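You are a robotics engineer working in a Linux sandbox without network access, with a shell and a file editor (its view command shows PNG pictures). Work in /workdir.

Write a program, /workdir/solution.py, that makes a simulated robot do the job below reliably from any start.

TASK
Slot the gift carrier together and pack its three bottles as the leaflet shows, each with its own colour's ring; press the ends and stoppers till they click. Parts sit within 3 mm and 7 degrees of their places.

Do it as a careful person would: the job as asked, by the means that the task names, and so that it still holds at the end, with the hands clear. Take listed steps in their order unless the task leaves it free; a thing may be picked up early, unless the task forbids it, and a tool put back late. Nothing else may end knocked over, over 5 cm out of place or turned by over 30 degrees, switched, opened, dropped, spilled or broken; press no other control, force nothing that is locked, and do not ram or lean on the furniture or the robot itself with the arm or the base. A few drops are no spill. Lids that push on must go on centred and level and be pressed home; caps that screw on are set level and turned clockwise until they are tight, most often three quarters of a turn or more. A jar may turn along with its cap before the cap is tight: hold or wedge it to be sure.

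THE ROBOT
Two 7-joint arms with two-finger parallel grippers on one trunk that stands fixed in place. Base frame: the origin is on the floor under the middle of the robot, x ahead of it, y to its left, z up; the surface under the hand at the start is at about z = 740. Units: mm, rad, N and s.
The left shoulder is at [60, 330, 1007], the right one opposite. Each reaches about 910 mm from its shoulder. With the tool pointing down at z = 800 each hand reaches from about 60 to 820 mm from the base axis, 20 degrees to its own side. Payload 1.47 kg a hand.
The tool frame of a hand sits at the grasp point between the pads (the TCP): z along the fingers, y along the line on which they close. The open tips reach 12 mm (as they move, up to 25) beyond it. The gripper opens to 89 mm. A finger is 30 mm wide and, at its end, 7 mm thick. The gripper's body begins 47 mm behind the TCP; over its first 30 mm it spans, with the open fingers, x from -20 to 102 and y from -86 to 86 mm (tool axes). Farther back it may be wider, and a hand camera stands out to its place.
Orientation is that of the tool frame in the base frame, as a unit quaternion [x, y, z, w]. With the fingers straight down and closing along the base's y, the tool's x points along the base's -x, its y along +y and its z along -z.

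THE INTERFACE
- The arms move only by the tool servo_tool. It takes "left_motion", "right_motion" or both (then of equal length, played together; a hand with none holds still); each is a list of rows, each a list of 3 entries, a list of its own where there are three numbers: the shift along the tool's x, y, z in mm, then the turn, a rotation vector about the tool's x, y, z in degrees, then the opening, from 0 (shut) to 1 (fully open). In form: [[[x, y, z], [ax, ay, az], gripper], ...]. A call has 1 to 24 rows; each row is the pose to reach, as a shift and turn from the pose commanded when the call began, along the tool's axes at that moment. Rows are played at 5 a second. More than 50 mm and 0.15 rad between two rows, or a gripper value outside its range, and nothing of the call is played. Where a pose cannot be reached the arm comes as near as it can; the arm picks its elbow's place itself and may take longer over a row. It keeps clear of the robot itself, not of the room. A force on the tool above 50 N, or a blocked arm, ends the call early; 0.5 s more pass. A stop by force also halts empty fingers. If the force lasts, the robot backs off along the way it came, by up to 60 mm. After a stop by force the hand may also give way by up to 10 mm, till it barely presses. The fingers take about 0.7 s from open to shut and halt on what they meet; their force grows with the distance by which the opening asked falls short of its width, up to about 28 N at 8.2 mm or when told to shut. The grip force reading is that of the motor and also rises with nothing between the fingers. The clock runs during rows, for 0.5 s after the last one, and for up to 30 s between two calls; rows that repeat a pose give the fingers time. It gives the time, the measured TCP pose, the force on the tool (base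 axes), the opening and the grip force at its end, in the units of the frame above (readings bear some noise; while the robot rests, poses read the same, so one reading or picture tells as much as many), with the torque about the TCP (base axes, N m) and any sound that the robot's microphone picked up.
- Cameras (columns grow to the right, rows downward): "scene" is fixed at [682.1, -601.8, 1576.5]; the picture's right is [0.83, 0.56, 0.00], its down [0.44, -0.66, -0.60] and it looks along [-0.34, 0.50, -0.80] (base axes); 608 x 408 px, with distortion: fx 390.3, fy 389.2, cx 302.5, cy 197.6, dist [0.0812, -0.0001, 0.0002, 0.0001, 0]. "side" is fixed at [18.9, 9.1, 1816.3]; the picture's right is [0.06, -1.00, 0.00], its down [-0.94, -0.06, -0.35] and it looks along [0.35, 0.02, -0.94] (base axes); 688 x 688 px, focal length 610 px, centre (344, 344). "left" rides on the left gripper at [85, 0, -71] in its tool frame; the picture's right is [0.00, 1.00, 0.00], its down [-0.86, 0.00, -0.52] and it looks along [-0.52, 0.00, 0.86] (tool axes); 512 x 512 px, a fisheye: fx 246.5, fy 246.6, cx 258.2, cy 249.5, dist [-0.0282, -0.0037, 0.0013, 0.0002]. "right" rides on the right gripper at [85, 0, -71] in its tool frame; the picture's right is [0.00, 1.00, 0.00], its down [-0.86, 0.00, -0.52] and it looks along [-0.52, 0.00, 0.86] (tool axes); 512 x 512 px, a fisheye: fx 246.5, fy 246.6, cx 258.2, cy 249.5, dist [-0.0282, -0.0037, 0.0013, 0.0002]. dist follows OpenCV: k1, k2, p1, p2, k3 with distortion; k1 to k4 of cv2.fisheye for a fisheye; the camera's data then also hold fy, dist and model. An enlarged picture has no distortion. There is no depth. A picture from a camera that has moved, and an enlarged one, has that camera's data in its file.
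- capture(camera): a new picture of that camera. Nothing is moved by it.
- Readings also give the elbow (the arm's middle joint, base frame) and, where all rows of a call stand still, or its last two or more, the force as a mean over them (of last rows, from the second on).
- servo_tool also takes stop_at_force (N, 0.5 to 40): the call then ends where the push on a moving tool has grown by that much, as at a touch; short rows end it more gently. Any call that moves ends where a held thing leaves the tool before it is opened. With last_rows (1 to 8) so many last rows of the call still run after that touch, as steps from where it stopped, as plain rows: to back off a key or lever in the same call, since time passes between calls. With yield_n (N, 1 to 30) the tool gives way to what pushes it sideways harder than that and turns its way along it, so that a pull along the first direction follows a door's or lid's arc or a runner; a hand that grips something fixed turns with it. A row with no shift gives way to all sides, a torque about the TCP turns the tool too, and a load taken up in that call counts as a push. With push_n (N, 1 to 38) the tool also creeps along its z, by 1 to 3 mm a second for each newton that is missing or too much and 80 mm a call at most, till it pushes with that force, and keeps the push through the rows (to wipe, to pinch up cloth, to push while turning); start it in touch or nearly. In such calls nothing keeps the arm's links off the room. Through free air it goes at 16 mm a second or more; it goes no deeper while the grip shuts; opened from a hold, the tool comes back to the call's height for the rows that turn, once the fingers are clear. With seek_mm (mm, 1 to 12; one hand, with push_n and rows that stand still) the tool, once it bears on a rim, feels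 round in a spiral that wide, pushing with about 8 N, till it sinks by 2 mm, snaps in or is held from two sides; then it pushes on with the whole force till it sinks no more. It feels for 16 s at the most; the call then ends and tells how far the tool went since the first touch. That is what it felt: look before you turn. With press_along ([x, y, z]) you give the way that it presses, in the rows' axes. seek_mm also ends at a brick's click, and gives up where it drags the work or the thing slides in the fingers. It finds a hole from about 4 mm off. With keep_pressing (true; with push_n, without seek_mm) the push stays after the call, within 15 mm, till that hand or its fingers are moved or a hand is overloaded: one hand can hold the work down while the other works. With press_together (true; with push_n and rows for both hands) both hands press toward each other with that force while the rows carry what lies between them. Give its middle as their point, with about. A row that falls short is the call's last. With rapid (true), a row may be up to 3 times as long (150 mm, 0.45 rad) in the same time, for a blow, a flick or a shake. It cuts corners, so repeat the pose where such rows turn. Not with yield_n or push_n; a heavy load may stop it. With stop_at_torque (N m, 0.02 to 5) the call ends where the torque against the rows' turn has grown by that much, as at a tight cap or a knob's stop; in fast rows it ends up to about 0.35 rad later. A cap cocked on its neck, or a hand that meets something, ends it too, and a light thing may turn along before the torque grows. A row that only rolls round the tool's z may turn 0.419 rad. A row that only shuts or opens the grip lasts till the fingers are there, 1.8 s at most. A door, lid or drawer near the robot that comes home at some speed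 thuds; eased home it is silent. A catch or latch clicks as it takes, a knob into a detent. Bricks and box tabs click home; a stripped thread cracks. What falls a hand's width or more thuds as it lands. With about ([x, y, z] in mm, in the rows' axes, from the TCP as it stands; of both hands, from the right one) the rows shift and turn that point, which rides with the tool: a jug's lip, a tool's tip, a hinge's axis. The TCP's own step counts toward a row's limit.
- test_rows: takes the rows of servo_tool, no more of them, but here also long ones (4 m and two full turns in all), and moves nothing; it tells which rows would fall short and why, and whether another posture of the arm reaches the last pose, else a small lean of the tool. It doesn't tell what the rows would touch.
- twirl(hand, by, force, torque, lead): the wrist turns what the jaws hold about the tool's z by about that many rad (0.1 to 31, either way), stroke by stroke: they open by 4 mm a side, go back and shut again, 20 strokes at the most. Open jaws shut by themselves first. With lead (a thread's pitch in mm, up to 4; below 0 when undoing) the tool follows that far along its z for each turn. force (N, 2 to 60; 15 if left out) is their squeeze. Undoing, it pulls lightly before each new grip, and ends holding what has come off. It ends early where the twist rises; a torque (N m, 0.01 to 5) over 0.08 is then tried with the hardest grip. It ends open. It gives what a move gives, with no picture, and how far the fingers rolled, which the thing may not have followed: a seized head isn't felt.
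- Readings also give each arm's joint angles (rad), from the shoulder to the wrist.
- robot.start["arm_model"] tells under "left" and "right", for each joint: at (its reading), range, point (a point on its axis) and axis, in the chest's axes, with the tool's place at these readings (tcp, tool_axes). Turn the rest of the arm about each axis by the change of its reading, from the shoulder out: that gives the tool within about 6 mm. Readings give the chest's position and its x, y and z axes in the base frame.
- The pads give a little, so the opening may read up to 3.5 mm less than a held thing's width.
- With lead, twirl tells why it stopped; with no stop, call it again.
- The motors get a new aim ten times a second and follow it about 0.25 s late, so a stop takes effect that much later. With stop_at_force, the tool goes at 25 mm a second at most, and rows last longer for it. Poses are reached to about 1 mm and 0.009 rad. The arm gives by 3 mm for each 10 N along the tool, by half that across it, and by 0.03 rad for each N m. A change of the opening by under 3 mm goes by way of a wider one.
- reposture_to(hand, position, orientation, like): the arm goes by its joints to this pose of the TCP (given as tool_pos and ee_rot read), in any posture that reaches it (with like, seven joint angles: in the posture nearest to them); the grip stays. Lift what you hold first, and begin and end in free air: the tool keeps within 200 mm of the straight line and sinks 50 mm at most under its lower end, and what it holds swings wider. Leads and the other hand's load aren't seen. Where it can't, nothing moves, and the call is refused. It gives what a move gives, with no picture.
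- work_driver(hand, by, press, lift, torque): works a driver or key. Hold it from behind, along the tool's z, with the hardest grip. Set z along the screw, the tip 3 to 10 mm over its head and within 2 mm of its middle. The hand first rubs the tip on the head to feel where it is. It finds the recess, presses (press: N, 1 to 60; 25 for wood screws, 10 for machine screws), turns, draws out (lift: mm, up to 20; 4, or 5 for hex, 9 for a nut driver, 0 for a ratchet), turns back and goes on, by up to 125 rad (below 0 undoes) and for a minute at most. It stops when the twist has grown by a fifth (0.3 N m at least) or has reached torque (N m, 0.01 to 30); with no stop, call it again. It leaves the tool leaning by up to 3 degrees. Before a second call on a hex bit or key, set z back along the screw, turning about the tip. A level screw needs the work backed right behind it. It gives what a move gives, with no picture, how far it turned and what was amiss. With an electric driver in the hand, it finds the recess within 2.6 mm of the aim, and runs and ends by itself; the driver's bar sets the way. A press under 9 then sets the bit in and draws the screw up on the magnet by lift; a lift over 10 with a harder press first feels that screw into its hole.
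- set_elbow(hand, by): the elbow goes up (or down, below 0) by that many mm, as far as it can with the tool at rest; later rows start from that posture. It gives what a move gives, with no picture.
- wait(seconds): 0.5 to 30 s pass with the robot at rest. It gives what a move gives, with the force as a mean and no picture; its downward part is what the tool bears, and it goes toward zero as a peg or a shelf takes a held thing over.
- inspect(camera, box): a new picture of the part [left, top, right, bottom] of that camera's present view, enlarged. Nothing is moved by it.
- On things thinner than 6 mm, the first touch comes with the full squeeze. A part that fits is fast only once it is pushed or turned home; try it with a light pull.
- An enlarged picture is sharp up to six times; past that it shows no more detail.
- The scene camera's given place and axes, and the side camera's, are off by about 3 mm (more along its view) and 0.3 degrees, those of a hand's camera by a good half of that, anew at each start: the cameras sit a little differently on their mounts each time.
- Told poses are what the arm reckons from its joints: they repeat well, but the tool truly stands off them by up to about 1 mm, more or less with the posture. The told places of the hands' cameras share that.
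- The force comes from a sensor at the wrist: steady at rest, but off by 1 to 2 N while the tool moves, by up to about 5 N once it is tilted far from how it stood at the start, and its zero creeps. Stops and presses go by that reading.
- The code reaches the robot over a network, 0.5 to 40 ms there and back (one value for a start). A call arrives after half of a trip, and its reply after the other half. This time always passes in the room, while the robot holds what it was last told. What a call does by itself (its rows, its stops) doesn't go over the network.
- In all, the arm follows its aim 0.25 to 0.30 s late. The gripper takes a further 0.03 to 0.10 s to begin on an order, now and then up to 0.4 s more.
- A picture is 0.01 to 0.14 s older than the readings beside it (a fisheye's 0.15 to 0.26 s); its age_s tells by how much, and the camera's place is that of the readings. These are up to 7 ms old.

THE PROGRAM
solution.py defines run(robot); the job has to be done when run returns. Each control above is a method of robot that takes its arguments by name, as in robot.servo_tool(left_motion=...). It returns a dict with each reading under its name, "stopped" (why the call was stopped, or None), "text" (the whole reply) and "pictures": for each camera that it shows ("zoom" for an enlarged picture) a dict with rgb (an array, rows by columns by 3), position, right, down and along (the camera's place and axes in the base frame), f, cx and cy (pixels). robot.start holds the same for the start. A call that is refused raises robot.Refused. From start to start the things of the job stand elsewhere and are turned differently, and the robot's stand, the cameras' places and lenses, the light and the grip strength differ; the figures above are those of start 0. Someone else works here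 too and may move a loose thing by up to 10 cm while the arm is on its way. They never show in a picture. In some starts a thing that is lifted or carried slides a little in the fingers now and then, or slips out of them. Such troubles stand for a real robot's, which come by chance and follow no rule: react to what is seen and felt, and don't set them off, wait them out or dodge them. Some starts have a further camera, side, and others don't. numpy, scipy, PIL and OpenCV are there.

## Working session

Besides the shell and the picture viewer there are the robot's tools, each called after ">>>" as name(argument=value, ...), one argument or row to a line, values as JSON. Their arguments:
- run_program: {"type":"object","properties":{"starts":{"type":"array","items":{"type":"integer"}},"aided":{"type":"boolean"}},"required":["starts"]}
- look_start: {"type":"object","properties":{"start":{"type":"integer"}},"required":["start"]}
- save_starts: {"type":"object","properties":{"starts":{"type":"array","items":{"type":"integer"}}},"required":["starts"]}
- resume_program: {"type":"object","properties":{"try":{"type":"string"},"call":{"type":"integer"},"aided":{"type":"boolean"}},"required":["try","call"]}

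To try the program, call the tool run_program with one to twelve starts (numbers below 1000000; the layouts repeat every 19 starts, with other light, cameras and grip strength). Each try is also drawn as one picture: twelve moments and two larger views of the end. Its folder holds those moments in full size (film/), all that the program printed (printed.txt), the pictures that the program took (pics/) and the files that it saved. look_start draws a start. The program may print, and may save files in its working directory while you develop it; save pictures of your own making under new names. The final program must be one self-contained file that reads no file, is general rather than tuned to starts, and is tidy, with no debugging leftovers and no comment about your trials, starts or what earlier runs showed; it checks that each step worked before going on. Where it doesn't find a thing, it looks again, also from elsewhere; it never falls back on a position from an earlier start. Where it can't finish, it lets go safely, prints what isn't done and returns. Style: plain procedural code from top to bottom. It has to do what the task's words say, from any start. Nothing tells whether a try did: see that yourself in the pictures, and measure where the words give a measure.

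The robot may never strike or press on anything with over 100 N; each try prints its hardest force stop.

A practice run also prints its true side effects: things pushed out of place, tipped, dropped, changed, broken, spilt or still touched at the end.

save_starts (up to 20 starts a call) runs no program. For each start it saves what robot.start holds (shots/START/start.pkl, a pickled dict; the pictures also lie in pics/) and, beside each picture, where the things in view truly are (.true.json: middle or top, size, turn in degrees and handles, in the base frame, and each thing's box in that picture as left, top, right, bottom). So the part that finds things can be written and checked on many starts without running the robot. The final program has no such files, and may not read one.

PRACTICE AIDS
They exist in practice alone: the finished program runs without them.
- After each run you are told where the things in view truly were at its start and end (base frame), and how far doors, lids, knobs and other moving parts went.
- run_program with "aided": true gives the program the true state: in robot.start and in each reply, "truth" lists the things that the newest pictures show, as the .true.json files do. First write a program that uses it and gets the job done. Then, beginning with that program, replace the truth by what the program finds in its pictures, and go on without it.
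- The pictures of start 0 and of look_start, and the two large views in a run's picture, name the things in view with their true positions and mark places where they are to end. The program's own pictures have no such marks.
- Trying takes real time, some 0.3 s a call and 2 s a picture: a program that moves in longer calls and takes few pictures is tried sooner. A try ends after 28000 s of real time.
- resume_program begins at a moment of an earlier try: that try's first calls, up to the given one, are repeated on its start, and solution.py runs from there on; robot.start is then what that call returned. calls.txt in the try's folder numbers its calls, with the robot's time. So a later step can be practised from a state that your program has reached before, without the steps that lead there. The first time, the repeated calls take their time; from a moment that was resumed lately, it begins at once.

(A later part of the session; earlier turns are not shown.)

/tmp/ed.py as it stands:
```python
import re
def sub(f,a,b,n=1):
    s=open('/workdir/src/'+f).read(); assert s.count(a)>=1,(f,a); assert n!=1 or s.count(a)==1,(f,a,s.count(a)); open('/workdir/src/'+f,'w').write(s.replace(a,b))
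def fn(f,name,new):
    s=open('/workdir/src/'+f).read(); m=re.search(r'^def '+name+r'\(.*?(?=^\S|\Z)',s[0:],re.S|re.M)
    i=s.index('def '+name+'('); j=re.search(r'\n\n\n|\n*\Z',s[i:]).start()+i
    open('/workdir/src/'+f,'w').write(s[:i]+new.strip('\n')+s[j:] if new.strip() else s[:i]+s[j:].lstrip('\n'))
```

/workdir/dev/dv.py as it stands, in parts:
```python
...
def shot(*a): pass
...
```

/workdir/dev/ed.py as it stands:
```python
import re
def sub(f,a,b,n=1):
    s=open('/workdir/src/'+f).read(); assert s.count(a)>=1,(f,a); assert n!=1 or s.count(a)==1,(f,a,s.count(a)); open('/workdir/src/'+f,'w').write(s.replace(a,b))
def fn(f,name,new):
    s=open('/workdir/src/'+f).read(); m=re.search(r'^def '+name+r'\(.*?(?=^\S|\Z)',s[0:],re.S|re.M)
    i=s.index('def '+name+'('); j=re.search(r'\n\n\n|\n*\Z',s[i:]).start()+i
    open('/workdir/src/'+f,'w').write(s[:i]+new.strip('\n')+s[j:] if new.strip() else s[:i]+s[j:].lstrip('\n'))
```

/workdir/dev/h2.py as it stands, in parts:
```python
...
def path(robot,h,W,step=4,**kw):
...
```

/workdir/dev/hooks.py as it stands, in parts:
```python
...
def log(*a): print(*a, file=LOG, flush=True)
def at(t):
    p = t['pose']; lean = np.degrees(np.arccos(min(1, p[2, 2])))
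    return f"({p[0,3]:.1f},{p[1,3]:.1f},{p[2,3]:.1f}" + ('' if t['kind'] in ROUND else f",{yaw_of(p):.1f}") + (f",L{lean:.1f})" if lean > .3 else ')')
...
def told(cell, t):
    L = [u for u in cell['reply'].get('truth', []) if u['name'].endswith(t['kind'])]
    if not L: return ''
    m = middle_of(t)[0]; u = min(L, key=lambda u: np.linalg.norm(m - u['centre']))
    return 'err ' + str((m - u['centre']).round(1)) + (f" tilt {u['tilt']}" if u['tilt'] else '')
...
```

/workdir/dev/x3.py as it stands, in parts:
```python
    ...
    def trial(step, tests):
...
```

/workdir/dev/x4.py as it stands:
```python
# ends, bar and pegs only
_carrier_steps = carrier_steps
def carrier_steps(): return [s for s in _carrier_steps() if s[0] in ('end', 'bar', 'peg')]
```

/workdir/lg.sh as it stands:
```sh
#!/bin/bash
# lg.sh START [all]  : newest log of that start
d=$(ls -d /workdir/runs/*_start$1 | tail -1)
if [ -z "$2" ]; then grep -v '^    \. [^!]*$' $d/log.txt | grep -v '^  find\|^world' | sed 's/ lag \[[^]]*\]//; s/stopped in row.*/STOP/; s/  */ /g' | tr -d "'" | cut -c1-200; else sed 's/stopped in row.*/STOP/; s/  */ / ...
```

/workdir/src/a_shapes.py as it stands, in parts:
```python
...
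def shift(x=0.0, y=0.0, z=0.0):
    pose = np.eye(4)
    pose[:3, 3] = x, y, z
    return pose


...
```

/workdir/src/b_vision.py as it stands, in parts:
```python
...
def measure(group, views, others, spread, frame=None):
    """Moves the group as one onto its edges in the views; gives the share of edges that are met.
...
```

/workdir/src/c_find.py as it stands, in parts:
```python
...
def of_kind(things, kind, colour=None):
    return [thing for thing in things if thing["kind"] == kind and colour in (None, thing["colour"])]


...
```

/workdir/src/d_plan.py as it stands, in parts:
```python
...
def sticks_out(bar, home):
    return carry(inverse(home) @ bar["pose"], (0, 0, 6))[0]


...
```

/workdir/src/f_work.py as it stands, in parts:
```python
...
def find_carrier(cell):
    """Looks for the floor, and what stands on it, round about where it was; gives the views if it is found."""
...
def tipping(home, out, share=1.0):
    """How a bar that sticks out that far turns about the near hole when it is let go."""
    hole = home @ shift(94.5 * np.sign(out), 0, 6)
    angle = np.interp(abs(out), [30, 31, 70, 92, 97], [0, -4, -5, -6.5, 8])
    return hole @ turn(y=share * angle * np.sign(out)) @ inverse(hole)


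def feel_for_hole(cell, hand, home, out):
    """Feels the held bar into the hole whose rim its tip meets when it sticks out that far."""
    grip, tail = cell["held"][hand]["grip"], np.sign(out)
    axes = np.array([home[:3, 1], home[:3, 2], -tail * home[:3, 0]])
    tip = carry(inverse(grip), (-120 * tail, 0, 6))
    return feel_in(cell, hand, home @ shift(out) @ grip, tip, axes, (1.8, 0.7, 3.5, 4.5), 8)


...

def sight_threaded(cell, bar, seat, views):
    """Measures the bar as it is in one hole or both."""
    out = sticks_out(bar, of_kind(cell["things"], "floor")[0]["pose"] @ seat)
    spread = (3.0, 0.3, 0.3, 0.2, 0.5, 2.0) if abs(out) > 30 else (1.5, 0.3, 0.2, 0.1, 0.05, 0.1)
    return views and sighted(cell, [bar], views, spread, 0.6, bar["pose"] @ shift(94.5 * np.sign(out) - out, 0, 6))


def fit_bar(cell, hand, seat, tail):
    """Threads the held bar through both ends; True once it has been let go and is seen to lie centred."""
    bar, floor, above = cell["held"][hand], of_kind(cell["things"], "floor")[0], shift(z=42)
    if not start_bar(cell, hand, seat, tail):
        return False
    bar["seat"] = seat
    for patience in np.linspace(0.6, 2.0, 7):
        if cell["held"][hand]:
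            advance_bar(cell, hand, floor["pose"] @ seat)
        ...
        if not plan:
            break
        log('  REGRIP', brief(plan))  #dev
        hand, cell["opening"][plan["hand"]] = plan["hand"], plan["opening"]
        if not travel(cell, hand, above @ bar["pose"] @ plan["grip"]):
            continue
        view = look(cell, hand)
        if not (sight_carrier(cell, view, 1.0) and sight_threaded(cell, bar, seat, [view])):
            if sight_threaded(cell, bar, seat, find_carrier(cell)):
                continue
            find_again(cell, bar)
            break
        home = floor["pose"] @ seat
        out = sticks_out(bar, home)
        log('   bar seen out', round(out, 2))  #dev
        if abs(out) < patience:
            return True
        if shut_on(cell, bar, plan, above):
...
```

>>> run_program(
  starts=[45,100,46,110],
  aided=true,
)

```text
start 45: the program ran to its end; ended at 379 s after 172 calls; force stops 0; side effects: none; picture: runs/031_start45/film.png
truly, at the start (base frame, mm): carrier floor middle [627.0, 15.0, 748.0], turned -90.0 degrees; carrier side middle [472.0, 317.0, 771.0], turned -97.0 degrees; carrier divider middle [669.0, 296.0, 772.0], turned -97.0 degrees; handle peg middle [601.0, -127.0, 757.0], turned -133.0 degrees; carrier side middle [517.0, 311.0, 771.0], turned -97.0 degrees; carrier divider middle [663.0, 250.0, 772.0], turned -97.0 degrees; handle peg middle [718.0, 5.0, 757.0], turned -23.0 degrees; handle bar middle [608.0, 77.0, 762.0], turned -3.0 degrees; red gift bottle middle [518.0, -14.0, 815.0], turned 116.0 degrees; red neck ring middle [566.0, -462.0, 746.0], turned -105.0 degrees; yellow gift bottle middle [680.0, -365.0, 821.0], turned -90.0 degrees; yellow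 neck ring middle [728.0, -444.0, 746.0], turned 179.0 degrees; blue gift bottle middle [664.0, -245.0, 821.0], turned 42.0 degrees; blue neck ring middle [467.0, -108.0, 746.0], turned 121.0 degrees; carrier end middle [681.0, 391.0, 853.0], turned -97.0 degrees; carrier end middle [675.0, 343.0, 853.0], turned -97.0 degrees
truly, at the end (base frame, mm): carrier floor middle [628.0, 1.0, 748.0], turned -90.0 degrees; carrier side middle [472.0, 317.0, 771.0], turned -97.0 degrees; carrier divider middle [669.0, 296.0, 772.0], turned -97.0 degrees; handle peg middle [601.0, -127.0, 757.0], turned -133.0 degrees; carrier side middle [516.0, 311.0, 771.0], turned -97.0 degrees; carrier divider middle [663.0, 250.0, 772.0], turned -97.0 degrees; handle peg middle [718.0, 5.0, 757.0], turned -23.0 degrees; handle bar middle [628.0, 32.0, 931.0], turned 90.0 degrees; red gift bottle middle [518.0, -14.0, 815.0], turned 116.0 degrees; red neck ring middle [566.0, -462.0, 746.0], turned -105.0 degrees; yellow gift bottle middle [680.0, -365.0, 821.0], turned -90.0 degrees; yellow neck ring middle [728.0, -444.0, 746.0], turned 179.0 degrees; blue gift bottle middle [664.0, -245.0, 821.0], turned 42.0 degrees; blue neck ring middle [467.0, -108.0, 746.0], turned 121.0 degrees; carrier end middle [628.0, -94.0, 852.0], turned -90.0 degrees; carrier end middle [627.0, 95.0, 852.0], turned -90.0 degrees
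Not done: bar, peg, peg

start 100: the program ran to its end; ended at 355 s after 186 calls; force stops 0; side effects: none; picture: runs/031_start100/film.png
truly, at the start (base frame, mm): carrier floor middle [492.0, 0.0, 748.0], turned 117.0 degrees; carrier side middle [427.0, 295.0, 771.0], turned -90.0 degrees; carrier divider middle [625.0, 299.0, 772.0], turned -90.0 degrees; handle peg middle [368.0, 184.0, 757.0], turned 3.0 degrees; carrier side middle [472.0, 295.0, 771.0], turned -90.0 degrees; carrier divider middle [625.0, 253.0, 772.0], turned -90.0 degrees; handle peg middle [620.0, 13.0, 757.0], turned 136.0 degrees; handle bar middle [527.0, 295.0, 762.0], turned -90.0 degrees; red gift bottle middle [617.0, -280.0, 821.0], turned -89.0 degrees; red neck ring middle [489.0, -369.0, 752.0], turned 144.0 degrees; yellow gift bottle middle [618.0, -360.0, 821.0], turned -89.0 degrees; yellow neck ring middle [648.0, -93.0, 746.0], turned 129.0 degrees; blue gift bottle middle [504.0, -205.0, 821.0], turned -45.0 degrees; blue neck ring middle [752.0, -242.0, 746.0], turned -58.0 degrees; carrier end middle [625.0, 395.0, 853.0], turned -90.0 degrees; carrier end middle [625.0, 347.0, 853.0], turned -90.0 degrees
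truly, at the end (base frame, mm): carrier floor middle [426.0, -6.0, 748.0], turned 119.0 degrees; carrier side middle [427.0, 295.0, 771.0], turned -90.0 degrees; carrier divider middle [625.0, 299.0, 772.0], turned -90.0 degrees; handle peg middle [376.0, 86.0, 943.0], turned 82.0 degrees; carrier side middle [472.0, 295.0, 771.0], turned -90.0 degrees; carrier divider middle [626.0, 253.0, 772.0], turned -90.0 degrees; handle peg middle [478.0, -100.0, 943.0], turned 52.0 degrees; handle bar middle [426.0, -7.0, 938.0], turned -61.0 degrees; red gift bottle middle [617.0, -280.0, 821.0], turned -89.0 degrees; red neck ring middle [489.0, -369.0, 752.0], turned 144.0 degrees; yellow gift bottle middle [618.0, -360.0, 821.0], turned -89.0 degrees; yellow neck ring middle [648.0, -93.0, 746.0], turned 129.0 degrees; blue gift bottle middle [504.0, -205.0, 821.0], turned -45.0 degrees; blue neck ring middle [752.0, -242.0, 746.0], turned -58.0 degrees; carrier end middle [472.0, -89.0, 852.0], turned -61.0 degrees; carrier end middle [380.0, 76.0, 852.0], turned -62.0 degrees

start 46: the program ran to its end; ended at 689 s after 424 calls; force stops 0; side effects: none; picture: runs/031_start46/film.png
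truly, at the start (base frame, mm): carrier floor middle [537.0, 32.0, 748.0], turned -173.0 degrees; carrier side middle [378.0, 318.0, 771.0], turned -93.0 degrees; carrier divider middle [576.0, 311.0, 772.0], turned -93.0 degrees; handle peg middle [491.0, 295.0, 763.0], turned 47.0 degrees; carrier side middle [423.0, 315.0, 771.0], turned -93.0 degrees; carrier divider middle [573.0, 265.0, 772.0], turned -93.0 degrees; handle peg middle [591.0, 124.0, 757.0], turned 113.0 degrees; handle bar middle [334.0, 369.0, 748.0], turned -92.0 degrees; red gift bottle middle [716.0, -341.0, 815.0], turned 32.0 degrees; red neck ring middle [465.0, -431.0, 746.0], turned -97.0 degrees; yellow gift bottle middle [600.0, -313.0, 821.0], turned -113.0 degrees; yellow neck ring middle [566.0, -229.0, 752.0], turned -19.0 degrees; blue gift bottle middle [580.0, -155.0, 821.0], turned -90.0 degrees; blue neck ring middle [436.0, -225.0, 752.0], turned -130.0 degrees; carrier end middle [581.0, 407.0, 853.0], turned -93.0 degrees; carrier end middle [578.0, 359.0, 853.0], turned -93.0 degrees
truly, at the end (base frame, mm): carrier floor middle [541.0, 33.0, 748.0], turned -173.0 degrees; carrier side middle [378.0, 318.0, 771.0], turned -93.0 degrees; carrier divider middle [576.0, 311.0, 772.0], turned -93.0 degrees; handle peg middle [642.0, 45.0, 958.0], turned -5.0 degrees; carrier side middle [423.0, 315.0, 771.0], turned -93.0 degrees; carrier divider middle [573.0, 265.0, 772.0], turned -93.0 degrees; handle peg middle [431.0, 19.0, 943.0], turned -116.0 degrees; handle bar middle [536.0, 32.0, 938.0], turned 7.0 degrees; red gift bottle middle [716.0, -341.0, 815.0], turned 32.0 degrees; red neck ring middle [465.0, -431.0, 746.0], turned -97.0 degrees; yellow gift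 bottle middle [600.0, -313.0, 821.0], turned -113.0 degrees; yellow neck ring middle [566.0, -229.0, 752.0], turned -19.0 degrees; blue gift bottle middle [580.0, -155.0, 821.0], turned -90.0 degrees; blue neck ring middle [436.0, -225.0, 752.0], turned -130.0 degrees; carrier end middle [447.0, 21.0, 852.0], turned -173.0 degrees; carrier end middle [635.0, 45.0, 852.0], turned -173.0 degrees

start 110: the program ran to its end; ended at 680 s after 412 calls; force stops 0; side effects: none; picture: runs/031_start110/film.png
truly, at the start (base frame, mm): carrier floor middle [389.0, 138.0, 748.0], turned -176.0 degrees; carrier side middle [296.0, 363.0, 771.0], turned -89.0 degrees; carrier divider middle [494.0, 370.0, 772.0], turned -89.0 degrees; handle peg middle [467.0, -28.0, 757.0], turned -95.0 degrees; carrier side middle [341.0, 364.0, 771.0], turned -89.0 degrees; carrier divider middle [495.0, 324.0, 772.0], turned -89.0 degrees; handle peg middle [362.0, 34.0, 757.0], turned -155.0 degrees; handle bar middle [396.0, 365.0, 762.0], turned -89.0 degrees; red gift bottle middle [530.0, -185.0, 821.0], turned -90.0 degrees; red neck ring middle [472.0, 20.0, 746.0], turned 92.0 degrees; yellow gift bottle middle [530.0, -265.0, 821.0], turned -90.0 degrees; yellow neck ring middle [343.0, -140.0, 752.0], turned -117.0 degrees; blue gift bottle middle [286.0, 1.0, 815.0], turned -126.0 degrees; blue neck ring middle [580.0, -360.0, 746.0], turned -102.0 degrees; carrier end middle [493.0, 466.0, 853.0], turned -89.0 degrees; carrier end middle [493.0, 418.0, 853.0], turned -89.0 degrees
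truly, at the end (base frame, mm): carrier floor middle [391.0, 139.0, 748.0], turned -177.0 degrees; carrier side middle [296.0, 363.0, 771.0], turned -89.0 degrees; carrier divider middle [494.0, 370.0, 772.0], turned -89.0 degrees; handle peg middle [471.0, -30.0, 757.0], turned -95.0 degrees; carrier side middle [341.0, 364.0, 771.0], turned -89.0 degrees; carrier divider middle [495.0, 324.0, 772.0], turned -89.0 degrees; handle peg middle [362.0, 34.0, 757.0], turned -155.0 degrees; handle bar middle [378.0, 138.0, 938.0], turned -177.0 degrees; red gift bottle middle [530.0, -185.0, 821.0], turned -90.0 degrees; red neck ring middle [472.0, 20.0, 746.0], turned 92.0 degrees; yellow gift bottle middle [530.0, -265.0, 821.0], turned -90.0 degrees; yellow neck ring middle [343.0, -140.0, 752.0], turned -117.0 degrees; blue gift bottle middle [286.0, 1.0, 815.0], turned -126.0 degrees; blue neck ring middle [580.0, -360.0, 746.0], turned -102.0 degrees; carrier end middle [296.0, 134.0, 852.0], turned -177.0 degrees; carrier end middle [485.0, 145.0, 852.0], turned -177.0 degrees
Not done: peg, peg
```

```bash
cd /workdir && ./lg.sh 45 all | sed -n '/STEP dark bar/,$p' | cut -c1-190 | tail -n +8 | head -90
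```

```text
 . 247 l n7 force=20 [467.3 47.7 797.1] lag [ 0.2 0.5 0.2 -0. 0.2 -0. ] F [-0.3 0.2 -0.6] w 16.0 g 23.8
 . 250 l n14 [ 627.8 134.3 1009.6] lag [ 0.7 0.8 1. 0.1 0.1 -0. ] F [-0.4 0.3 -0.3] w 16.0 g 24.2
 see v40 floor 3 met 0.86 share 1.00 (627.5,14.2,739.6,90.6) [-0.4 -0.3 -0.4 -0.1 0. 0.4] err [ 1.5 -0.8 -0.4]
 held v40 bar [1.01 0.82 0.66 0.91 0.95] [-0.1 -0.3 -0.1 0. -0.1 -0.1] err [ 0.5 0.1 -0. ]
 . 252 l n7 [ 624.6 278.3 1007. ] lag [ 0.9 -0.1 -0. 0. -0.1 -0.1] F [-0.4 0.1 -0.4] w 16.0 g 24.3
 . 254 l n4 [624.3 277.7 959.9] lag [ 0.3 -0.4 0.2 0.2 0.1 -0.1] F [-0.2 0.1 -0.4] w 16.0 g 24.4
 held v41 bar [1.05 0.84 0.77 0.98 1. ] [-0.1 -0.1 0. -0. 0. -0. ] err [0.2 0.4 0.2]
 . 255 l n2 [625.7 266. 959.8] lag [ 0.5 0.8 0.2 -0.3 -0. 0. ] F [-0.2 0.3 -0.4] w 16.0 g 24.0
 . 256 l n2 [624.1 265.2 959.9] lag [-0.4 -0. 0.5 -0.2 -0. 0. ] F [ 0. 0.1 -0.5] w 16.0 g 24.1
 . 258 l n6 force=3.5 [624.1 255.7 960.5] lag [-0.2 -0.1 -0.3 -0.2 -0.2 -0.1] F [ 0.5 0.7 -0.4] w 16.0 g 24.0
 feel [0. 0.] [0.31 0.9 6.96]
 . 262 l n19 force=4.5 [625. 167.7 960.3] lag [-0.1 -0.1 -0.1 -0.2 -0.1 -0. ] F [0.8 0.7 0. ] w 16.0 g 23.8
 bar out 124.1 False
 . 263 l n2 force=5 [625.2 169.9 954.6] lag [-0.2 0.1 -0.7 -0. -0. 0.1] F [-0.4 0.2 0.3] w 16.0 g 23.7
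 . 264 l n4 [625.3 169.8 954. ] lag [-0.1 0.2 -0.1 -0. -0. 0.1] F [-0.3 0.1 -0.2] w 23.0 g 0.2
 . 266 l n4 [624.8 169.5 994.3] lag [-0.5 -0.4 -0.2 -0. -0. 0.1] F [0. 0.2 0. ] w 23.0 g 0.0
 REGRIP left tilt -14 at [-69. 0. 5.] turn 0 open 30.0 drop None cost 2.6
 . 272 l n24 [ 626.5 86.7 1007.5] lag [-0.1 0.3 -0.2 0.1 -0.1 -0. ] F [ 0. 0.2 -0.2] w 30.0 g 0.0
 . 273 l n4 [ 626.5 79.3 1007.6] lag [-0.1 -0.1 -0.1 0. -0. -0.3] F [-0.4 0.2 -0.1] w 30.0 g 0.0
 see v42 floor 4 met 0.81 share 0.95 (627.4,14.4,740.1,90.5) [ 0.2 0.1 0.3 -0. 0. -0.1] err [ 1.4 -0.6 0.1]
 see v42 bar 1 met 0.94 share 0.93 (626.2,137.0,928.2,90.5,L7.8) [-0.4 0. 0.1 -0. -0.2 0. ] err [ 1.2 -0.2 -0.9] tilt 6
 bar seen out 123.35
 . 276 l n7 force=7 [626.8 78.8 965.8] lag [-0. -0.1 0.3 -0.1 0.1 0.2] F [-0.3 0.2 0. ] w 30.0 g 0.0
 . 277 l n4 [626.6 78.8 965.8] lag [-0. 0.1 0.3 -0.2 0.1 0.1] F [-0.7 0.1 0.1] w 16.0 g 23.8
 . 278 l n3 force=6 [626.7 75. 961. ] lag [ 0.1 0. 0.6 -0.1 0. 0.1] F [-0.4 0. 0.1] w 16.0 g 24.0
 . 283 l n19 force=4.5 [627.3 -13.3 960.9] lag [-0. 0.2 0.7 -0. 0.4 0.1] F [-0.1 0.6 0. ] w 16.0 g 24.9
 . 284 l n2 [627.5 -15.7 960.9] lag [ 0.2 0.1 0.6 -0.2 0.1 0.1] F [-0.2 0.6 0. ] w 16.0 g 24.4
 . 285 l n2 [627.6 -15.6 961. ] lag [ 0. 0.2 0.8 -0.1 0.2 0.1] F [-0.1 0.4 -0.1] w 16.0 g 24.5
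 . 287 l n6 force=3.5 [628.2 -23.8 962.3] lag [-1.1 -0.4 -1.1 -0. -0.7 0. ] F [ 0. 2.1 -0.1] w 16.0 g 24.2 ! STOP
 feel [0. 0.] [-0.43 0.24 5.23]
 . 288 l n6 force=4.5 [628.2 -35. 963.1] lag [-13. 0.1 -3.9 -0.2 0.2 -0.1] F [ 0.4 1.8 -0.1] w 16.0 g 24.0 ! STOP
 . 290 l n4 force=4.5 [629.2 -47.7 964. ] lag [-0.6 -0.9 -1.1 0.3 -0.4 -0.1] F [-0.3 3.4 1.9] w 16.0 g 23.4
 . 290 l n2 force=4.5 [629.2 -48.2 964. ] lag [-1. -0.9 -1.2 0.3 -0.4 -0.1] F [-0.6 3.9 2.8] w 16.0 g 23.4
 bar out 0.4 True
 . 292 l n2 force=5 [629.2 -48.2 963.9] lag [-1. -0.9 -1.1 0.3 -0.4 -0.1] F [-0.6 3.8 2.7] w 16.0 g 24.2
 . 294 l n4 [629.2 -47.7 963.9] lag [-1.5 -0.9 -1.2 0.3 -0.6 -0.1] F [-0.1 0.2 -0.2] w 22.6 g 0.0
 . 295 l n3 [628.3 -49.5 988.9] lag [0.4 0.2 0.7 0. 0.1 0. ] F [ 0. 0. -0.1] w 22.6 g 0.0
 REGRIP left tilt 0 at [54. 0. 2.] turn 0 open 30.0 drop None cost 0.5
 . 301 l n24 [ 627.9 54.8 1003.3] lag [-0.5 -0.2 0.8 -0.2 0.2 0.1] F [ 0.4 0.6 -0.4] w 30.0 g 0.1
 . 303 l n5 [ 626.7 68.2 1000.1] lag [-0.7 -0.1 1. -0.2 0.1 0.2] F [-0.1 -0.2 -0.1] w 30.0 g 0.2
 see v43 floor 4 met 0.38 share 0.98 (628.7,10.8,740.2,90.5) [-3.6 -1.2 0.1 -0.1 -0.1 -0. ] err [0.7 9.8 0.2]
 . 307 l n17 [ 621.5 104.5 1104.6] lag [-0.1 -0.1 0.7 -0.1 -0. -0. ] F [ 0. 0. -0.4] w 88.9 g 0.1
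 . 310 l n14 [ 340.5 410.2 1128.8] lag [ 0.5 -0.2 1.2 -0.3 0. 0.3] F [ 0.2 0.2 -0.1] w 88.9 g 0.0
 . 314 r n16 [ 621.7 -75.2 1105.7] lag [ 0.7 -0.4 -0.2 -0. -0.3 0.1] F [ 0.2 -0.1 0. ] w 88.9 g 0.0
 CARRIER [0.69 0.69 0.4 0.13 0.21 0.12 0.13] (628.2,1.0,740.3,90.4)
 see v45 bar 1 met 0.42 share 0.91 (628.9,-0.6,932.2,90.5) [-1.9 -0.3 -0. -0. -0. 0.1] err [ 0.9 -32.6 7.2] tilt 6
 . 319 r n16 [ 340.1 -449.9 1129.5] lag [ 0.1 -0.1 0.5 0.1 0.3 -0.1] F [ 0.2 -0.1 -0.3] w 88.9 g 0.0
 . 322 l n15 [ 622.5 71.4 1105. ] lag [ 0.1 -0.1 0.3 0.1 -0.1 0. ] F [ 0.1 0.1 -0.1] w 88.9 g 0.0
 . 326 l n15 [ 340.3 410.2 1129. ] lag [ 0.3 -0.2 1. -0.1 0.2 0. ] F [-0.2 0.2 -0.1] w 88.9 g 0.2
 . 330 r n16 [ 622.2 -68.7 1104.8] lag [-0.3 0. 0.3 -0.3 -0.1 0. ] F [0.1 0. 0. ] w 88.9 g 0.2
 see v47 bottle 1 met 0.47 share 0.77 (517.8,-14.6,740.3) [ 0.6 -0.1 -0.3 0. 0. -0. ] err [-0.1 -0.6 0.3]
 see v47 stopper 1 met 0.51 share 0.69 (741.0,-120.1,741.1) [ 1. -1.1 0.4 -0. 0. -0. ] 
 see v47 peg 1 met 0.53 share 0.79 (719.2,4.5,740.7) [ 0.4 -0.2 0.9 0. -0. -0. ] err [ 1.2 -0.5 0.2]
 see v47 peg 1 met 0.56 share 0.90 (599.9,-127.1,741.0) [-1. -0.1 -0. 0. -0. -0. ] err [-1.1 -0.1 0.5]
 find dark bar [3.02F, 3.01F, 3.00F, 2.91F] [(583.8,16.9,762.8,90.9,L94.9)]
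FOUND bar [(583.8,16.9,762.8,90.9,L94.9)err [ -38.2 -15. -168.7] tilt 6] truth [([628.0, 32.0, 931.0], 90.0, 6)]
 . 340 r n16 [ 340.5 -450.6 1130. ] lag [ 0.5 0.6 0. 0.1 0. -0.2] F [ 0. -0.1 -0.3] w 88.9 g 0.1
 . 344 l n15 [ 622.5 90.9 1104.4] lag [ 0. 0.1 0.9 0. -0. 0. ] F [ 0. 0.1 -0.3] w 88.9 g 0.1
 . 347 l n15 [ 339.7 410.6 1129.5] lag [-0.3 -0.6 0.5 -0.1 0. 0.2] F [ 0.2 0.2 -0.1] w 88.9 g 0.1
 . 351 r n16 [ 622.6 -89.5 1104.4] lag [ 0.1 0.5 1. -0.1 -0.1 -0. ] F [ 0.3 -0.2 -0.1] w 88.9 g 0.1
 CARRIER [0.66 0.66 0.27 0.26 0.15 0.12 0.12] (627.3,1.0,740.2,90.5)
 . 379 r n16 [ 339.6 -449.9 1129.4] lag [-0.4 -0.1 0.6 0.1 0.3 0. ] F [ 0.2 -0.3 -0.2] w 88.9 g 0.1
END 509.6581931114197
```

```bash
cd /workdir && for s in 100 46 110; do echo == $s; ./lg.sh $s | sed -n '/STEP dark bar/,$p' | cut -c1-170 | head -42; done; grep -A14 -m1 "STEP red bottle" runs/030_start47/log.txt | cut -c1-150 | tail -5
```

```text
== 100
STEP dark bar [0. 0.] left tilt 0 at [-30. 0. 2.] turn 180 open 32.0 drop None cost 6.8 306
 see v32 bar 1 met 0.98 share 0.96 (527.3,295.3,754.3,89.8,L1.6) [-1.5 0.1 -1.8 0. 0.2 -0.1] err [ 0.1 0.3 -1.7]
 see v33 bar 1 met 0.99 share 0.95 (527.1,295.4,753.7,89.7,L1.6) [ 0.1 0.2 -0.6 0. 0. -0. ] err [-0.1 0.4 -2.3]
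 see v35 floor 3 met 0.84 share 0.94 (425.7,-5.9,738.7,119.1) [-0.4 -0.9 -0.6 -0.2 0. 0.2] err [-0.3 1.1 -1.3]
 held v35 bar [1.06 1.01 0.96 0.98 0.99] [-0.1 0.1 -0. -0. -0. 0.2] err [-0.8 0.7 -1.8] tilt 1
 held v36 bar [1.09 1.04 0.99 1.01 1.02] [-0.1 0. 0. -0. -0. 0. ] err [-0.7 0.7 -2.1] tilt 1
 feel [0. 0.] [-0.71 -0.07 6.87]
 bar out -124.0 False
 REGRIP left tilt 0 at [62. 0. 2.] turn 0 open 30.0 drop None cost 0.6
 see v37 floor 4 met 0.86 share 1.00 (426.2,-6.0,738.3,118.9) [-0.3 -0.4 -1. -0.1 -0. -0.2] err [ 0.2 -0. -1.7]
 see v37 bar 1 met 0.97 share 0.92 (365.9,102.3,927.1,-61.1,L6.4) [-1. -0. 0.9 0. 1.5 0. ] err [-0.5 -0.1 -1.9] tilt 6
 bar seen out -124.69
 feel [0. 0.] [-0.47 -0.03 6.81]
 bar out 0.1 True
 REGRIP right tilt 0 at [54. 0. 2.] turn 0 open 30.0 drop None cost 0.5
 see v38 floor 4 met 0.83 share 1.00 (426.4,-7.5,739.6,118.7) [-1.5 0.5 0.4 -0. -0.1 -0.1] err [ 0.4 -1.5 -0.4]
 see v38 bar 1 met 0.98 share 0.88 (426.7,-8.1,931.5,-61.3) [ 0.3 0.1 -0. -0. -0. -0. ] err [ 0.7 -2.1 -0.5]
 bar seen out 0.39
STEP green peg [106.6 0. ] left tilt 0 at [ 0. 0. 23.] turn 0 open 29.0 drop 11.5 cost 6.0 371
 see v39 peg 1 met 0.90 share 0.92 (367.1,184.8,738.7) [-0.9 -1.6 -0.3 0. 0. -0. ] err [-0.9 0.8 -1.8]
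 see v40 peg 1 met 0.87 share 0.85 (366.7,184.3,737.7) [-0.3 -0.5 -1. -0. 0. 0. ] err [-1.3 0.3 -2.8]
 elbow left 35 [3.0, 306.0, 1297.9]
 see v42 floor 4 met 0.85 share 0.95 (424.6,-7.1,738.9,118.5) [ 1.3 1.4 -0.9 0.2 0. -0.3] err [-1.3 -1.1 -1.1]
 see v43 floor 4 met 0.93 share 1.00 (425.0,-6.7,738.9,118.6) [ 0.1 -0.5 -0.5 0.1 -0. 0.1] err [-1. -0.7 -1.1]
 see v43 bar 1 met 0.96 share 0.89 (425.8,-7.0,930.8,-61.5) [ 0.3 0.2 -0.1 -0. -0. -0.1] err [-0.2 -1. -1.2]
 held v43 peg [0.89 0.82 0.53 0.81 0.84] [ 0.2 0.2 0.4 -0.1 0. 0. ] err [-0.5 -0.9 -2.1] tilt 1
 feel [0. 0.] [-0.19 0.38 5. ]
 home? 11.3 False
 CHECK True
 see v44 floor 5 met 0.88 share 1.00 (424.1,-7.2,738.8,118.5) [-0. 1.1 -0.6 0.2 -0. -0.1] err [-1.8 -1.2 -1.2]
 see v44 peg 1 met 0.91 share 0.82 (375.0,86.4,924.6) [ 0.1 -0.3 -0.1 0. 0. -0. ] err [ 0.1 -0.5 -1.9]
STEP green peg [-106.6 0. ] right tilt 0 at [ 0. 0. 23.] turn 30 open 29.0 drop 11.5 cost 6.0 408
 see v45 peg 1 met 0.90 share 0.95 (621.5,12.9,738.8) [-0.4 0.5 -0.2 -0. 0. -0. ] err [ 1.5 -0.1 -1.7]
 see v46 peg 1 met 0.92 share 0.93 (621.4,13.0,739.3) [-0. 0.1 0.6 0. 0. -0. ] err [ 1.4 0. -1.2]
 see v48 floor 5 met 0.93 share 0.99 (426.9,-7.0,739.7,118.8) [-1.1 -2.6 0.3 -0.1 0. 0.3] err [ 0.9 -1. -0.3]
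 see v49 floor 5 met 0.99 share 1.00 (426.7,-7.4,740.1,118.7) [-0.2 0.4 0.2 -0. -0. -0. ] err [ 0.7 -1.4 0.1]
 see v49 bar 1 met 1.01 share 0.96 (427.2,-8.0,932.0,-61.4) [ 0. -0. -0. 0. 0. -0.] err [ 1.2 -2. -0. ]
 held v49 peg [0.91 0.83 0.53 0.63 0.85] [-0.2 0.3 -0.2 -0.1 0. -0. ] err [ 0.8 -0.6 -1.1] tilt 1
 feel [0. 0.] [-0.18 -0.22 4.56]
 home? 11.5 False
 CHECK True
 see v50 floor 6 met 0.95 share 1.00 (427.0,-7.9,739.8,118.7) [-0.6 0. -0.3 -0. -0. -0. ] err [ 1. -1.9 -0.2]
== 46
STEP dark bar [0. 0.] right tilt 0 at [-30. 0. 2.] turn 0 open 32.0 drop None cost 4.3 466
 see v48 bar 1 met 1.01 share 0.96 (581.3,-453.4,739.9,20.9) [ 0.5 0. -0. -0. -0. 0. ] err [ 0.3 0.6 -0.1]
 see v49 bar 1 met 1.00 share 0.96 (581.3,-453.4,740.0,20.9) [-0. 0.1 0.2 0. 0.1 -0. ] err [0.3 0.6 0. ]
 see v51 floor 3 met 0.89 share 0.93 (536.0,31.0,739.5,6.9) [-1.5 -1. -0.3 -0. -0. -0.2] err [-1. -1. -0.5]
 held v51 bar [1.06 0.99 0.97 0.97 0.99] [-0. 0.1 -0. -0. -0. 0. ] err [-0.1 0. 0.3]
 held v52 bar [1.06 1.01 0.98 0.98 0.99] [-0. 0. -0. -0. 0. -0.] err [-0.3 -0.2 0.2]
 feel [0. 0.] [0.23 0.58 7.22]
 bar out -124.0 False
 REGRIP left tilt 0 at [62. 0. 2.] turn 0 open 30.0 drop None cost 0.6
 see v53 floor 4 met 0.78 share 0.98 (536.8,32.7,739.5,7.1) [ 1. 1.7 -0.3 0.1 0. 0.2] err [-0.2 0.7 -0.5]
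 see v53 bar 1 met 0.80 share 0.96 (414.6,17.6,927.8,6.7,L7.4) [-0.3 0.2 0.4 0. 0.5 -0.4] err [ 0.9 0.5 -1.2] tilt 6
 bar seen out -124.01
 feel [0. 0.] [-0.28 0.29 5.86]
 . 381 l n6 force=4.5 [578.7 37.4 959.3] F [-1.4 -0.1 0.3] w 16.1 g 28.4 ! STOP
 . 382 l n6 force=4.5 [580.7 37.6 959.8] F [-2.9 -0.2 3. ] w 16.1 g 28.6 ! STOP
 . 383 l n5 force=4.5 [582.6 37.4 960.4] F [-3.1 1. 3.6] w 16.1 g 27.9 ! STOP
 bar out -16.4 True
 REGRIP left tilt 0 at [54. 0. 2.] turn 0 open 30.0 drop None cost 0.5
 see v54 floor 4 met 0.81 share 0.95 (541.3,33.3,739.9,6.9) [ 4.5 0. 0.2 0.1 0.1 -0.2] err [ 0.3 0.3 -0.1]
 see v54 bar 1 met 0.70 share 0.96 (526.6,31.1,931.9,6.9) [ 1.2 -0.1 -0. 0. 0. 0. ] err [ 6.6 1. -0.1]
 bar seen out -15.15
 bar out -0.0 True
 REGRIP left tilt 0 at [54. 0. 2.] turn 0 open 30.0 drop None cost 0.5
 see v55 floor 4 met 0.78 share 0.97 (540.9,33.4,740.1,6.9) [-0.4 0.2 0.1 0.1 0.1 0. ] err [-0.1 0.4 0.1]
 see v55 bar 1 met 0.68 share 0.95 (542.3,33.3,932.0,6.9) [ 1. -0. -0. -0. 0. -0.] err [7.3 1.3 0. ]
 bar seen out 0.99
STEP green peg [106.6 0. ] left tilt 14 at [ 7. 0. 26.] turn 45 open 29.0 drop 11.5 cost 8.1 581
 see v56 peg 1 met 0.89 share 0.95 (490.3,295.8,746.6) [-0.1 -0.4 -0.2 -0. 0. 0. ] err [-0.7 0.8 0.1]
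 see v57 peg 1 met 0.88 share 0.78 (490.3,295.6,746.1) [ 0. -0.1 -0.5 -0. -0. -0. ] err [-0.7 0.6 -0.4]
 see v59 floor 4 met 0.84 share 1.00 (541.1,33.6,740.2,7.0) [0.2 0.1 0.2 0. 0. 0.1] err [0.1 0.6 0.2]
 see v60 floor 4 met 0.88 share 1.00 (541.1,32.9,740.1,6.9) [-0. -0.7 0. 0. -0. -0. ] err [ 0.1 -0.1 0.1]
 see v60 bar 1 met 0.40 share 0.94 (541.4,32.7,932.1,6.9) [-0.6 -0.1 0. 0. -0. -0. ] err [6.4 0.7 0.1]
 held v61 peg [0.96 0.88 0.54 0.84 0.9 ] [ 0.1 0.2 0.2 -0.1 -0. -0. ] err [ 0.3 0.1 -0.7] tilt 1
 feel [0. 0.] [-0.57 0.59 4.71]
 . 433 l n11 force=2.5 [490.3 296.3 796.6] F [-0.3 -0.1 0.4] w 12.9 g 27.9 ! STOP
 see v62 peg 1 met 0.93 share 0.83 (489.9,295.7,746.1) [-0.2 -0.1 0. 0. -0. -0. ] err [-0.1 0.6 -0.4]
 CARRIER [0.67 0.49 0.67 0.48 0.26 0.19 0.18] (540.7,32.7,739.5,7.1)
STEP green peg [106.6 0. ] left tilt 14 at [ 7. 0. 26.] turn 0 open 29.0 drop 11.5 cost 8.1 647
 see v65 peg 1 met 0.90 share 0.97 (490.1,295.3,745.9) [-0. -0.4 -0.2 -0. 0. 0. ] err [ 0.1 0.3 -0.6]
 see v66 peg 1 met 0.88 share 0.81 (490.0,295.4,745.7) [-0. 0.1 -0.2 0. -0. 0. ] err [ 0. 0.4 -0.8]
 see v68 floor 4 met 0.83 share 1.00 (541.1,33.4,740.0,7.0) [ 0.5 0.7 0.2 0.1 -0. -0.1] err [ 0.1 0.4 -0. ]
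 see v69 floor 4 met 0.88 share 1.00 (540.8,33.3,740.0,6.9) [-0.3 -0.1 0. 0.1 0. -0.1] err [-0.2 0.3 -0. ]
== 110
STEP dark bar [0. 0.] left tilt 0 at [0. 0. 2.] turn 0 open 32.0 drop None cost 7.1 293
 see v32 bar 1 met 1.01 share 0.97 (396.2,364.8,756.4,91.1,L0.4) [ 0. -0.3 -0.4 0. -0.1 -0.1] err [ 0.2 -0.3 0.4]
 see v33 bar 1 met 1.02 share 0.97 (396.2,364.8,756.4,91.1,L0.4) [ 0.1 -0.1 0. -0. -0. 0. ] err [ 0.3 -0.2 0.4]
 see v35 floor 3 met 0.90 share 0.98 (389.4,139.1,739.8,3.8) [-0.9 -0.1 -0.1 0.1 -0. 0.1] err [ 0.4 0.1 -0.2]
 held v35 bar [0.99 0.96 0.68 0.92 0.94] [-0. 0.1 0.1 -0. -0.1 -0.1] err [-0.1 -0. 0.6]
 elbow left 38 [-82.0, 476.0, 1224.0]
 held v36 bar [1.01 0.96 0.68 0.93 0.95] [-0. 0. 0. -0. -0. 0.1] err [0.3 0.1 0.3]
 feel [0. 0.] [0.22 0.22 6.18]
 bar out -123.7 False
 REGRIP left tilt 0 at [62. 0. 2.] turn 0 open 30.0 drop None cost 0.6
 see v37 floor 4 met 0.85 share 0.97 (389.5,139.0,739.8,3.7) [ 0.1 -0.1 -0.2 0.1 0. -0.2] err [ 0.5 -0. -0.2]
 see v37 bar 1 met 0.85 share 0.99 (267.7,130.8,928.3,3.5,L7.3) [ 0.5 -0.1 0.4 0. 0.7 -0.1] err [ 1. 0.7 -0.7] tilt 6
 bar seen out -122.96
 . 264 l n6 force=3.5 [428. 140.8 960.6] F [-1.9 -0.7 0.8] w 15.9 g 27.7 ! STOP
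 feel [0. 0.] [-0.3 1.71 6.7 ]
 . 265 l n6 force=4.5 [432.5 141.6 961.6] F [-1.8 -0.2 1.1] w 15.9 g 27.9 ! STOP
 . 266 l n5 force=4.5 [435.4 141.5 962.2] F [-2.5 0.5 3.2] w 15.9 g 27.5 ! STOP
 . 267 l n5 force=4.5 [436.5 141.3 962.3] F [-2.6 0.5 3.3] w 15.9 g 27.9 ! STOP
 bar out -14.8 True
 REGRIP left tilt 0 at [54. 0. 2.] turn 0 open 30.0 drop None cost 0.5
 see v38 floor 4 met 0.85 share 0.99 (391.2,139.5,739.9,3.4) [ 1.8 0.4 0. 0.1 0. -0.3] err [ 0.2 0.5 -0.1]
 see v38 bar 1 met 0.68 share 0.96 (378.0,138.5,931.8,3.3) [ 1.4 -0. -0.1 -0. 0. -0. ] err [ 9. 0.5 -0.2]
 bar seen out -13.39
 bar out 0.2 True
 REGRIP left tilt 0 at [54. 0. 2.] turn 0 open 30.0 drop None cost 0.5
 see v39 floor 4 met 0.82 share 0.98 (390.9,139.7,739.9,3.4) [-0.3 0.2 -0. 0.1 0. 0.1] err [-0.1 0.7 -0.1]
 see v39 bar 1 met 0.72 share 0.97 (392.5,139.2,931.9,3.5) [ 1.3 -0.2 -0. 0. -0. 0.1] err [10.5 1.2 -0.1]
 bar seen out 1.51
 bar out 0.3 True
 REGRIP left tilt 0 at [54. 0. 2.] turn 0 open 30.0 drop None cost 0.5
 see v40 floor 4 met 0.81 share 0.98 (391.0,139.4,740.0,3.3) [ 0.1 -0.2 0. 0.1 0. -0.1] err [0. 0.4 0. ]
 see v40 bar 1 met 0.65 share 0.97 (392.5,138.9,932.0,3.4) [ 1.1 -0.2 -0. 0. -0. 0. ] err [11.5 0.9 -0. ]
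 bar seen out 1.36
 bar out 0.3 True
 REGRIP left tilt 0 at [54. 0. 2.] turn 0 open 30.0 drop None cost 0.5
 see v41 floor 4 met 0.81 share 0.98 (390.7,138.5,740.1,3.4) [-0.4 -1. 0.1 -0.1 0.1 0.1] err [-0.3 -0.5 0.1]
 see v41 bar 1 met 0.67 share 0.97 (392.7,139.1,932.0,3.4) [ 1.4 0.1 -0. -0. -0. 0. ] err [12.7 1.1 0. ]
 bar seen out 1.68
 bar out -0.5 True
 REGRIP left tilt 0 at [54. 0. 2.] turn 0 open 30.0 drop None cost 0.5
 see v42 floor 4 met 0.80 share 0.98 (390.8,139.5,740.0,3.3) [ 0.2 1. -0.1 0.1 0. -0.1] err [-0.1 0.5 -0. ]
 see v42 bar 1 met 0.68 share 0.99 (391.8,139.1,931.9,3.3) [ 1.3 -0.2 -0. 0. 0. -0. ] err [13.8 1.1 -0.1]
   see v59 floor 7 met 0.93 share 0.96 (391.5,-122.1,740.2,5.2) [ 0.3  1.8  0.1  0.1 -0.  -0.2] err [-0.5  0.9  0.2]
    . 362 r n4 [ 417.  -120.4 1006.8] lag [-0.6  0.2 -0.3  0.1  0.1 -0. ] F [ 0.1  0.9 -3.3] w 25.6 g 28.2
    . 363 r n5 [ 447.3 -117.7  988.5] lag [-0.1  0.3 -0.3  0.1  0.1 -0. ] F [ 0.1  1.1 -3.3] w 25.6 g 27.9
   see v60 floor 7 met 0.88 share 0.99 (391.0,-122.3,740.3,5.1) [-0.5 -0.2  0.2  0.   0.  -0.1] err [-1.   0.6  0.3]
   held v60 bottle [0.95 0.8  0.74 0.9  0.91] [-0.3 -0.  -0.5  0.1  0.2  0. ] err [-0.6  0.2 -1.6]
```

```bash
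cd /workdir && python3 - <<'E'
import sys; sys.path.insert(0,'dev')
from ed import *
sub('f_work.py','[0, -4, -5, -6.5, 8])','[0, -4, -5, -6.2, 6.2])')
sub('f_work.py','(1.8, 0.7, 3.5, 4.5), 8)','(1.8, 0.5, 3.0, 4.5), 8)')
fn('f_work.py','sight_threaded','''
def sight_threaded(cell, bar, seat, views):
    """Measures how far the bar sticks out of the holes; True if the views show it in them."""
    home, trials = of_kind(cell["things"], "floor")[0]["pose"] @ seat, []
    believed = sticks_out(bar, home)
    for out in believed + np.arange(-30, 31, 6):
        bar["pose"], free = tipping(home, out) @ home @ shift(out), abs(out) > 30
        hole = bar["pose"] @ shift(94.5 * np.sign(out) - out, 0, 6)
        met = measure([bar], views, cell["things"], (2.0, 0.3, 0.3, 0.2, 0.05 + 0.15 * free, 0.1 + 1.5 * free), hole)
        trials.append((met - abs(out - believed) / 400, bar["pose"]))
    met, pose = max(trials, key=lambda trial: trial[0])
    bar["pose"] = pose if met > 0.65 else trials[5][1]
    log(f'   threaded v{views[-1]["n"]}', np.array([t[0] for t in trials]), at(bar), told(cell, bar)); shot(cell, views[-1])  #dev
    return met > 0.65
''')
sub('f_work.py','''            if sight_threaded(cell, bar, seat, find_carrier(cell)):
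                continue''','''            if sight_threaded(cell, bar, seat, find_carrier(cell) or [view]):
                continue''')
E
sed -i "s/('end', 'bar', 'peg')/('end', 'bottle', 'bar', 'peg')/" dev/x4.py; ./mk.sh dev/x4.py; grep -h -A1 "find dark bar" runs/0[23]*/log.txt | grep -B1 "^FOUND" | grep -v '^--' | cut -c1-170 | paste - - | sed "s/  */ /g; s/\] \[.*FOUND bar/ /" | tr -d "'" | cut -c1-170
```

```text
2221 solution.py
 find dark bar [3.26F, 3.22F, 3.18F, 2.78  [(338.0,369.8,749.3,-93.2,L79.7)err [-2.9 0.1 2.4] tilt 90] truth [([335.0, 370.0, 748.0], -93.0, 90)]
 find dark bar [3.84, 3.13F, 2.68F, 2.65F  [(464.1,45.5,755.1,72.2,L2.6)err [ 0.4 -2.5 15.1]] truth [([464.0, 48.0, 746.0], 72.0, 0)]
 find dark bar [4.11, 3.30, 3.21F, 2.71F  [(464.7,48.9,742.7,72.2,L2.3)err [0.9 0.9 2.7]] truth [([464.0, 48.0, 746.0], 72.0, 0)]
 find dark bar [3.54F, 3.42F, 3.27F, 2.84  [(338.8,369.9,748.7,-92.7,L87.0)err [-1.2 1.2 1. ] tilt 90] truth [([334.0, 369.0, 748.0], -92.0, 90)]
 find dark bar [3.02F, 3.01F, 3.00F, 2.91F  [(583.8,16.9,762.8,90.9,L94.9)err [ -38.2 -15. -168.7] tilt 6] truth [([628.0, 32.0, 931.0], 90.0, 6)]
 find dark bar [3.60F, 3.21F, 3.13, 3.10F  [(324.2,348.3,757.3,-92.1,L89.3)err [1.2 2.5 9.4] tilt 90] truth [([317.0, 346.0, 748.0], -92.0, 90)]
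```

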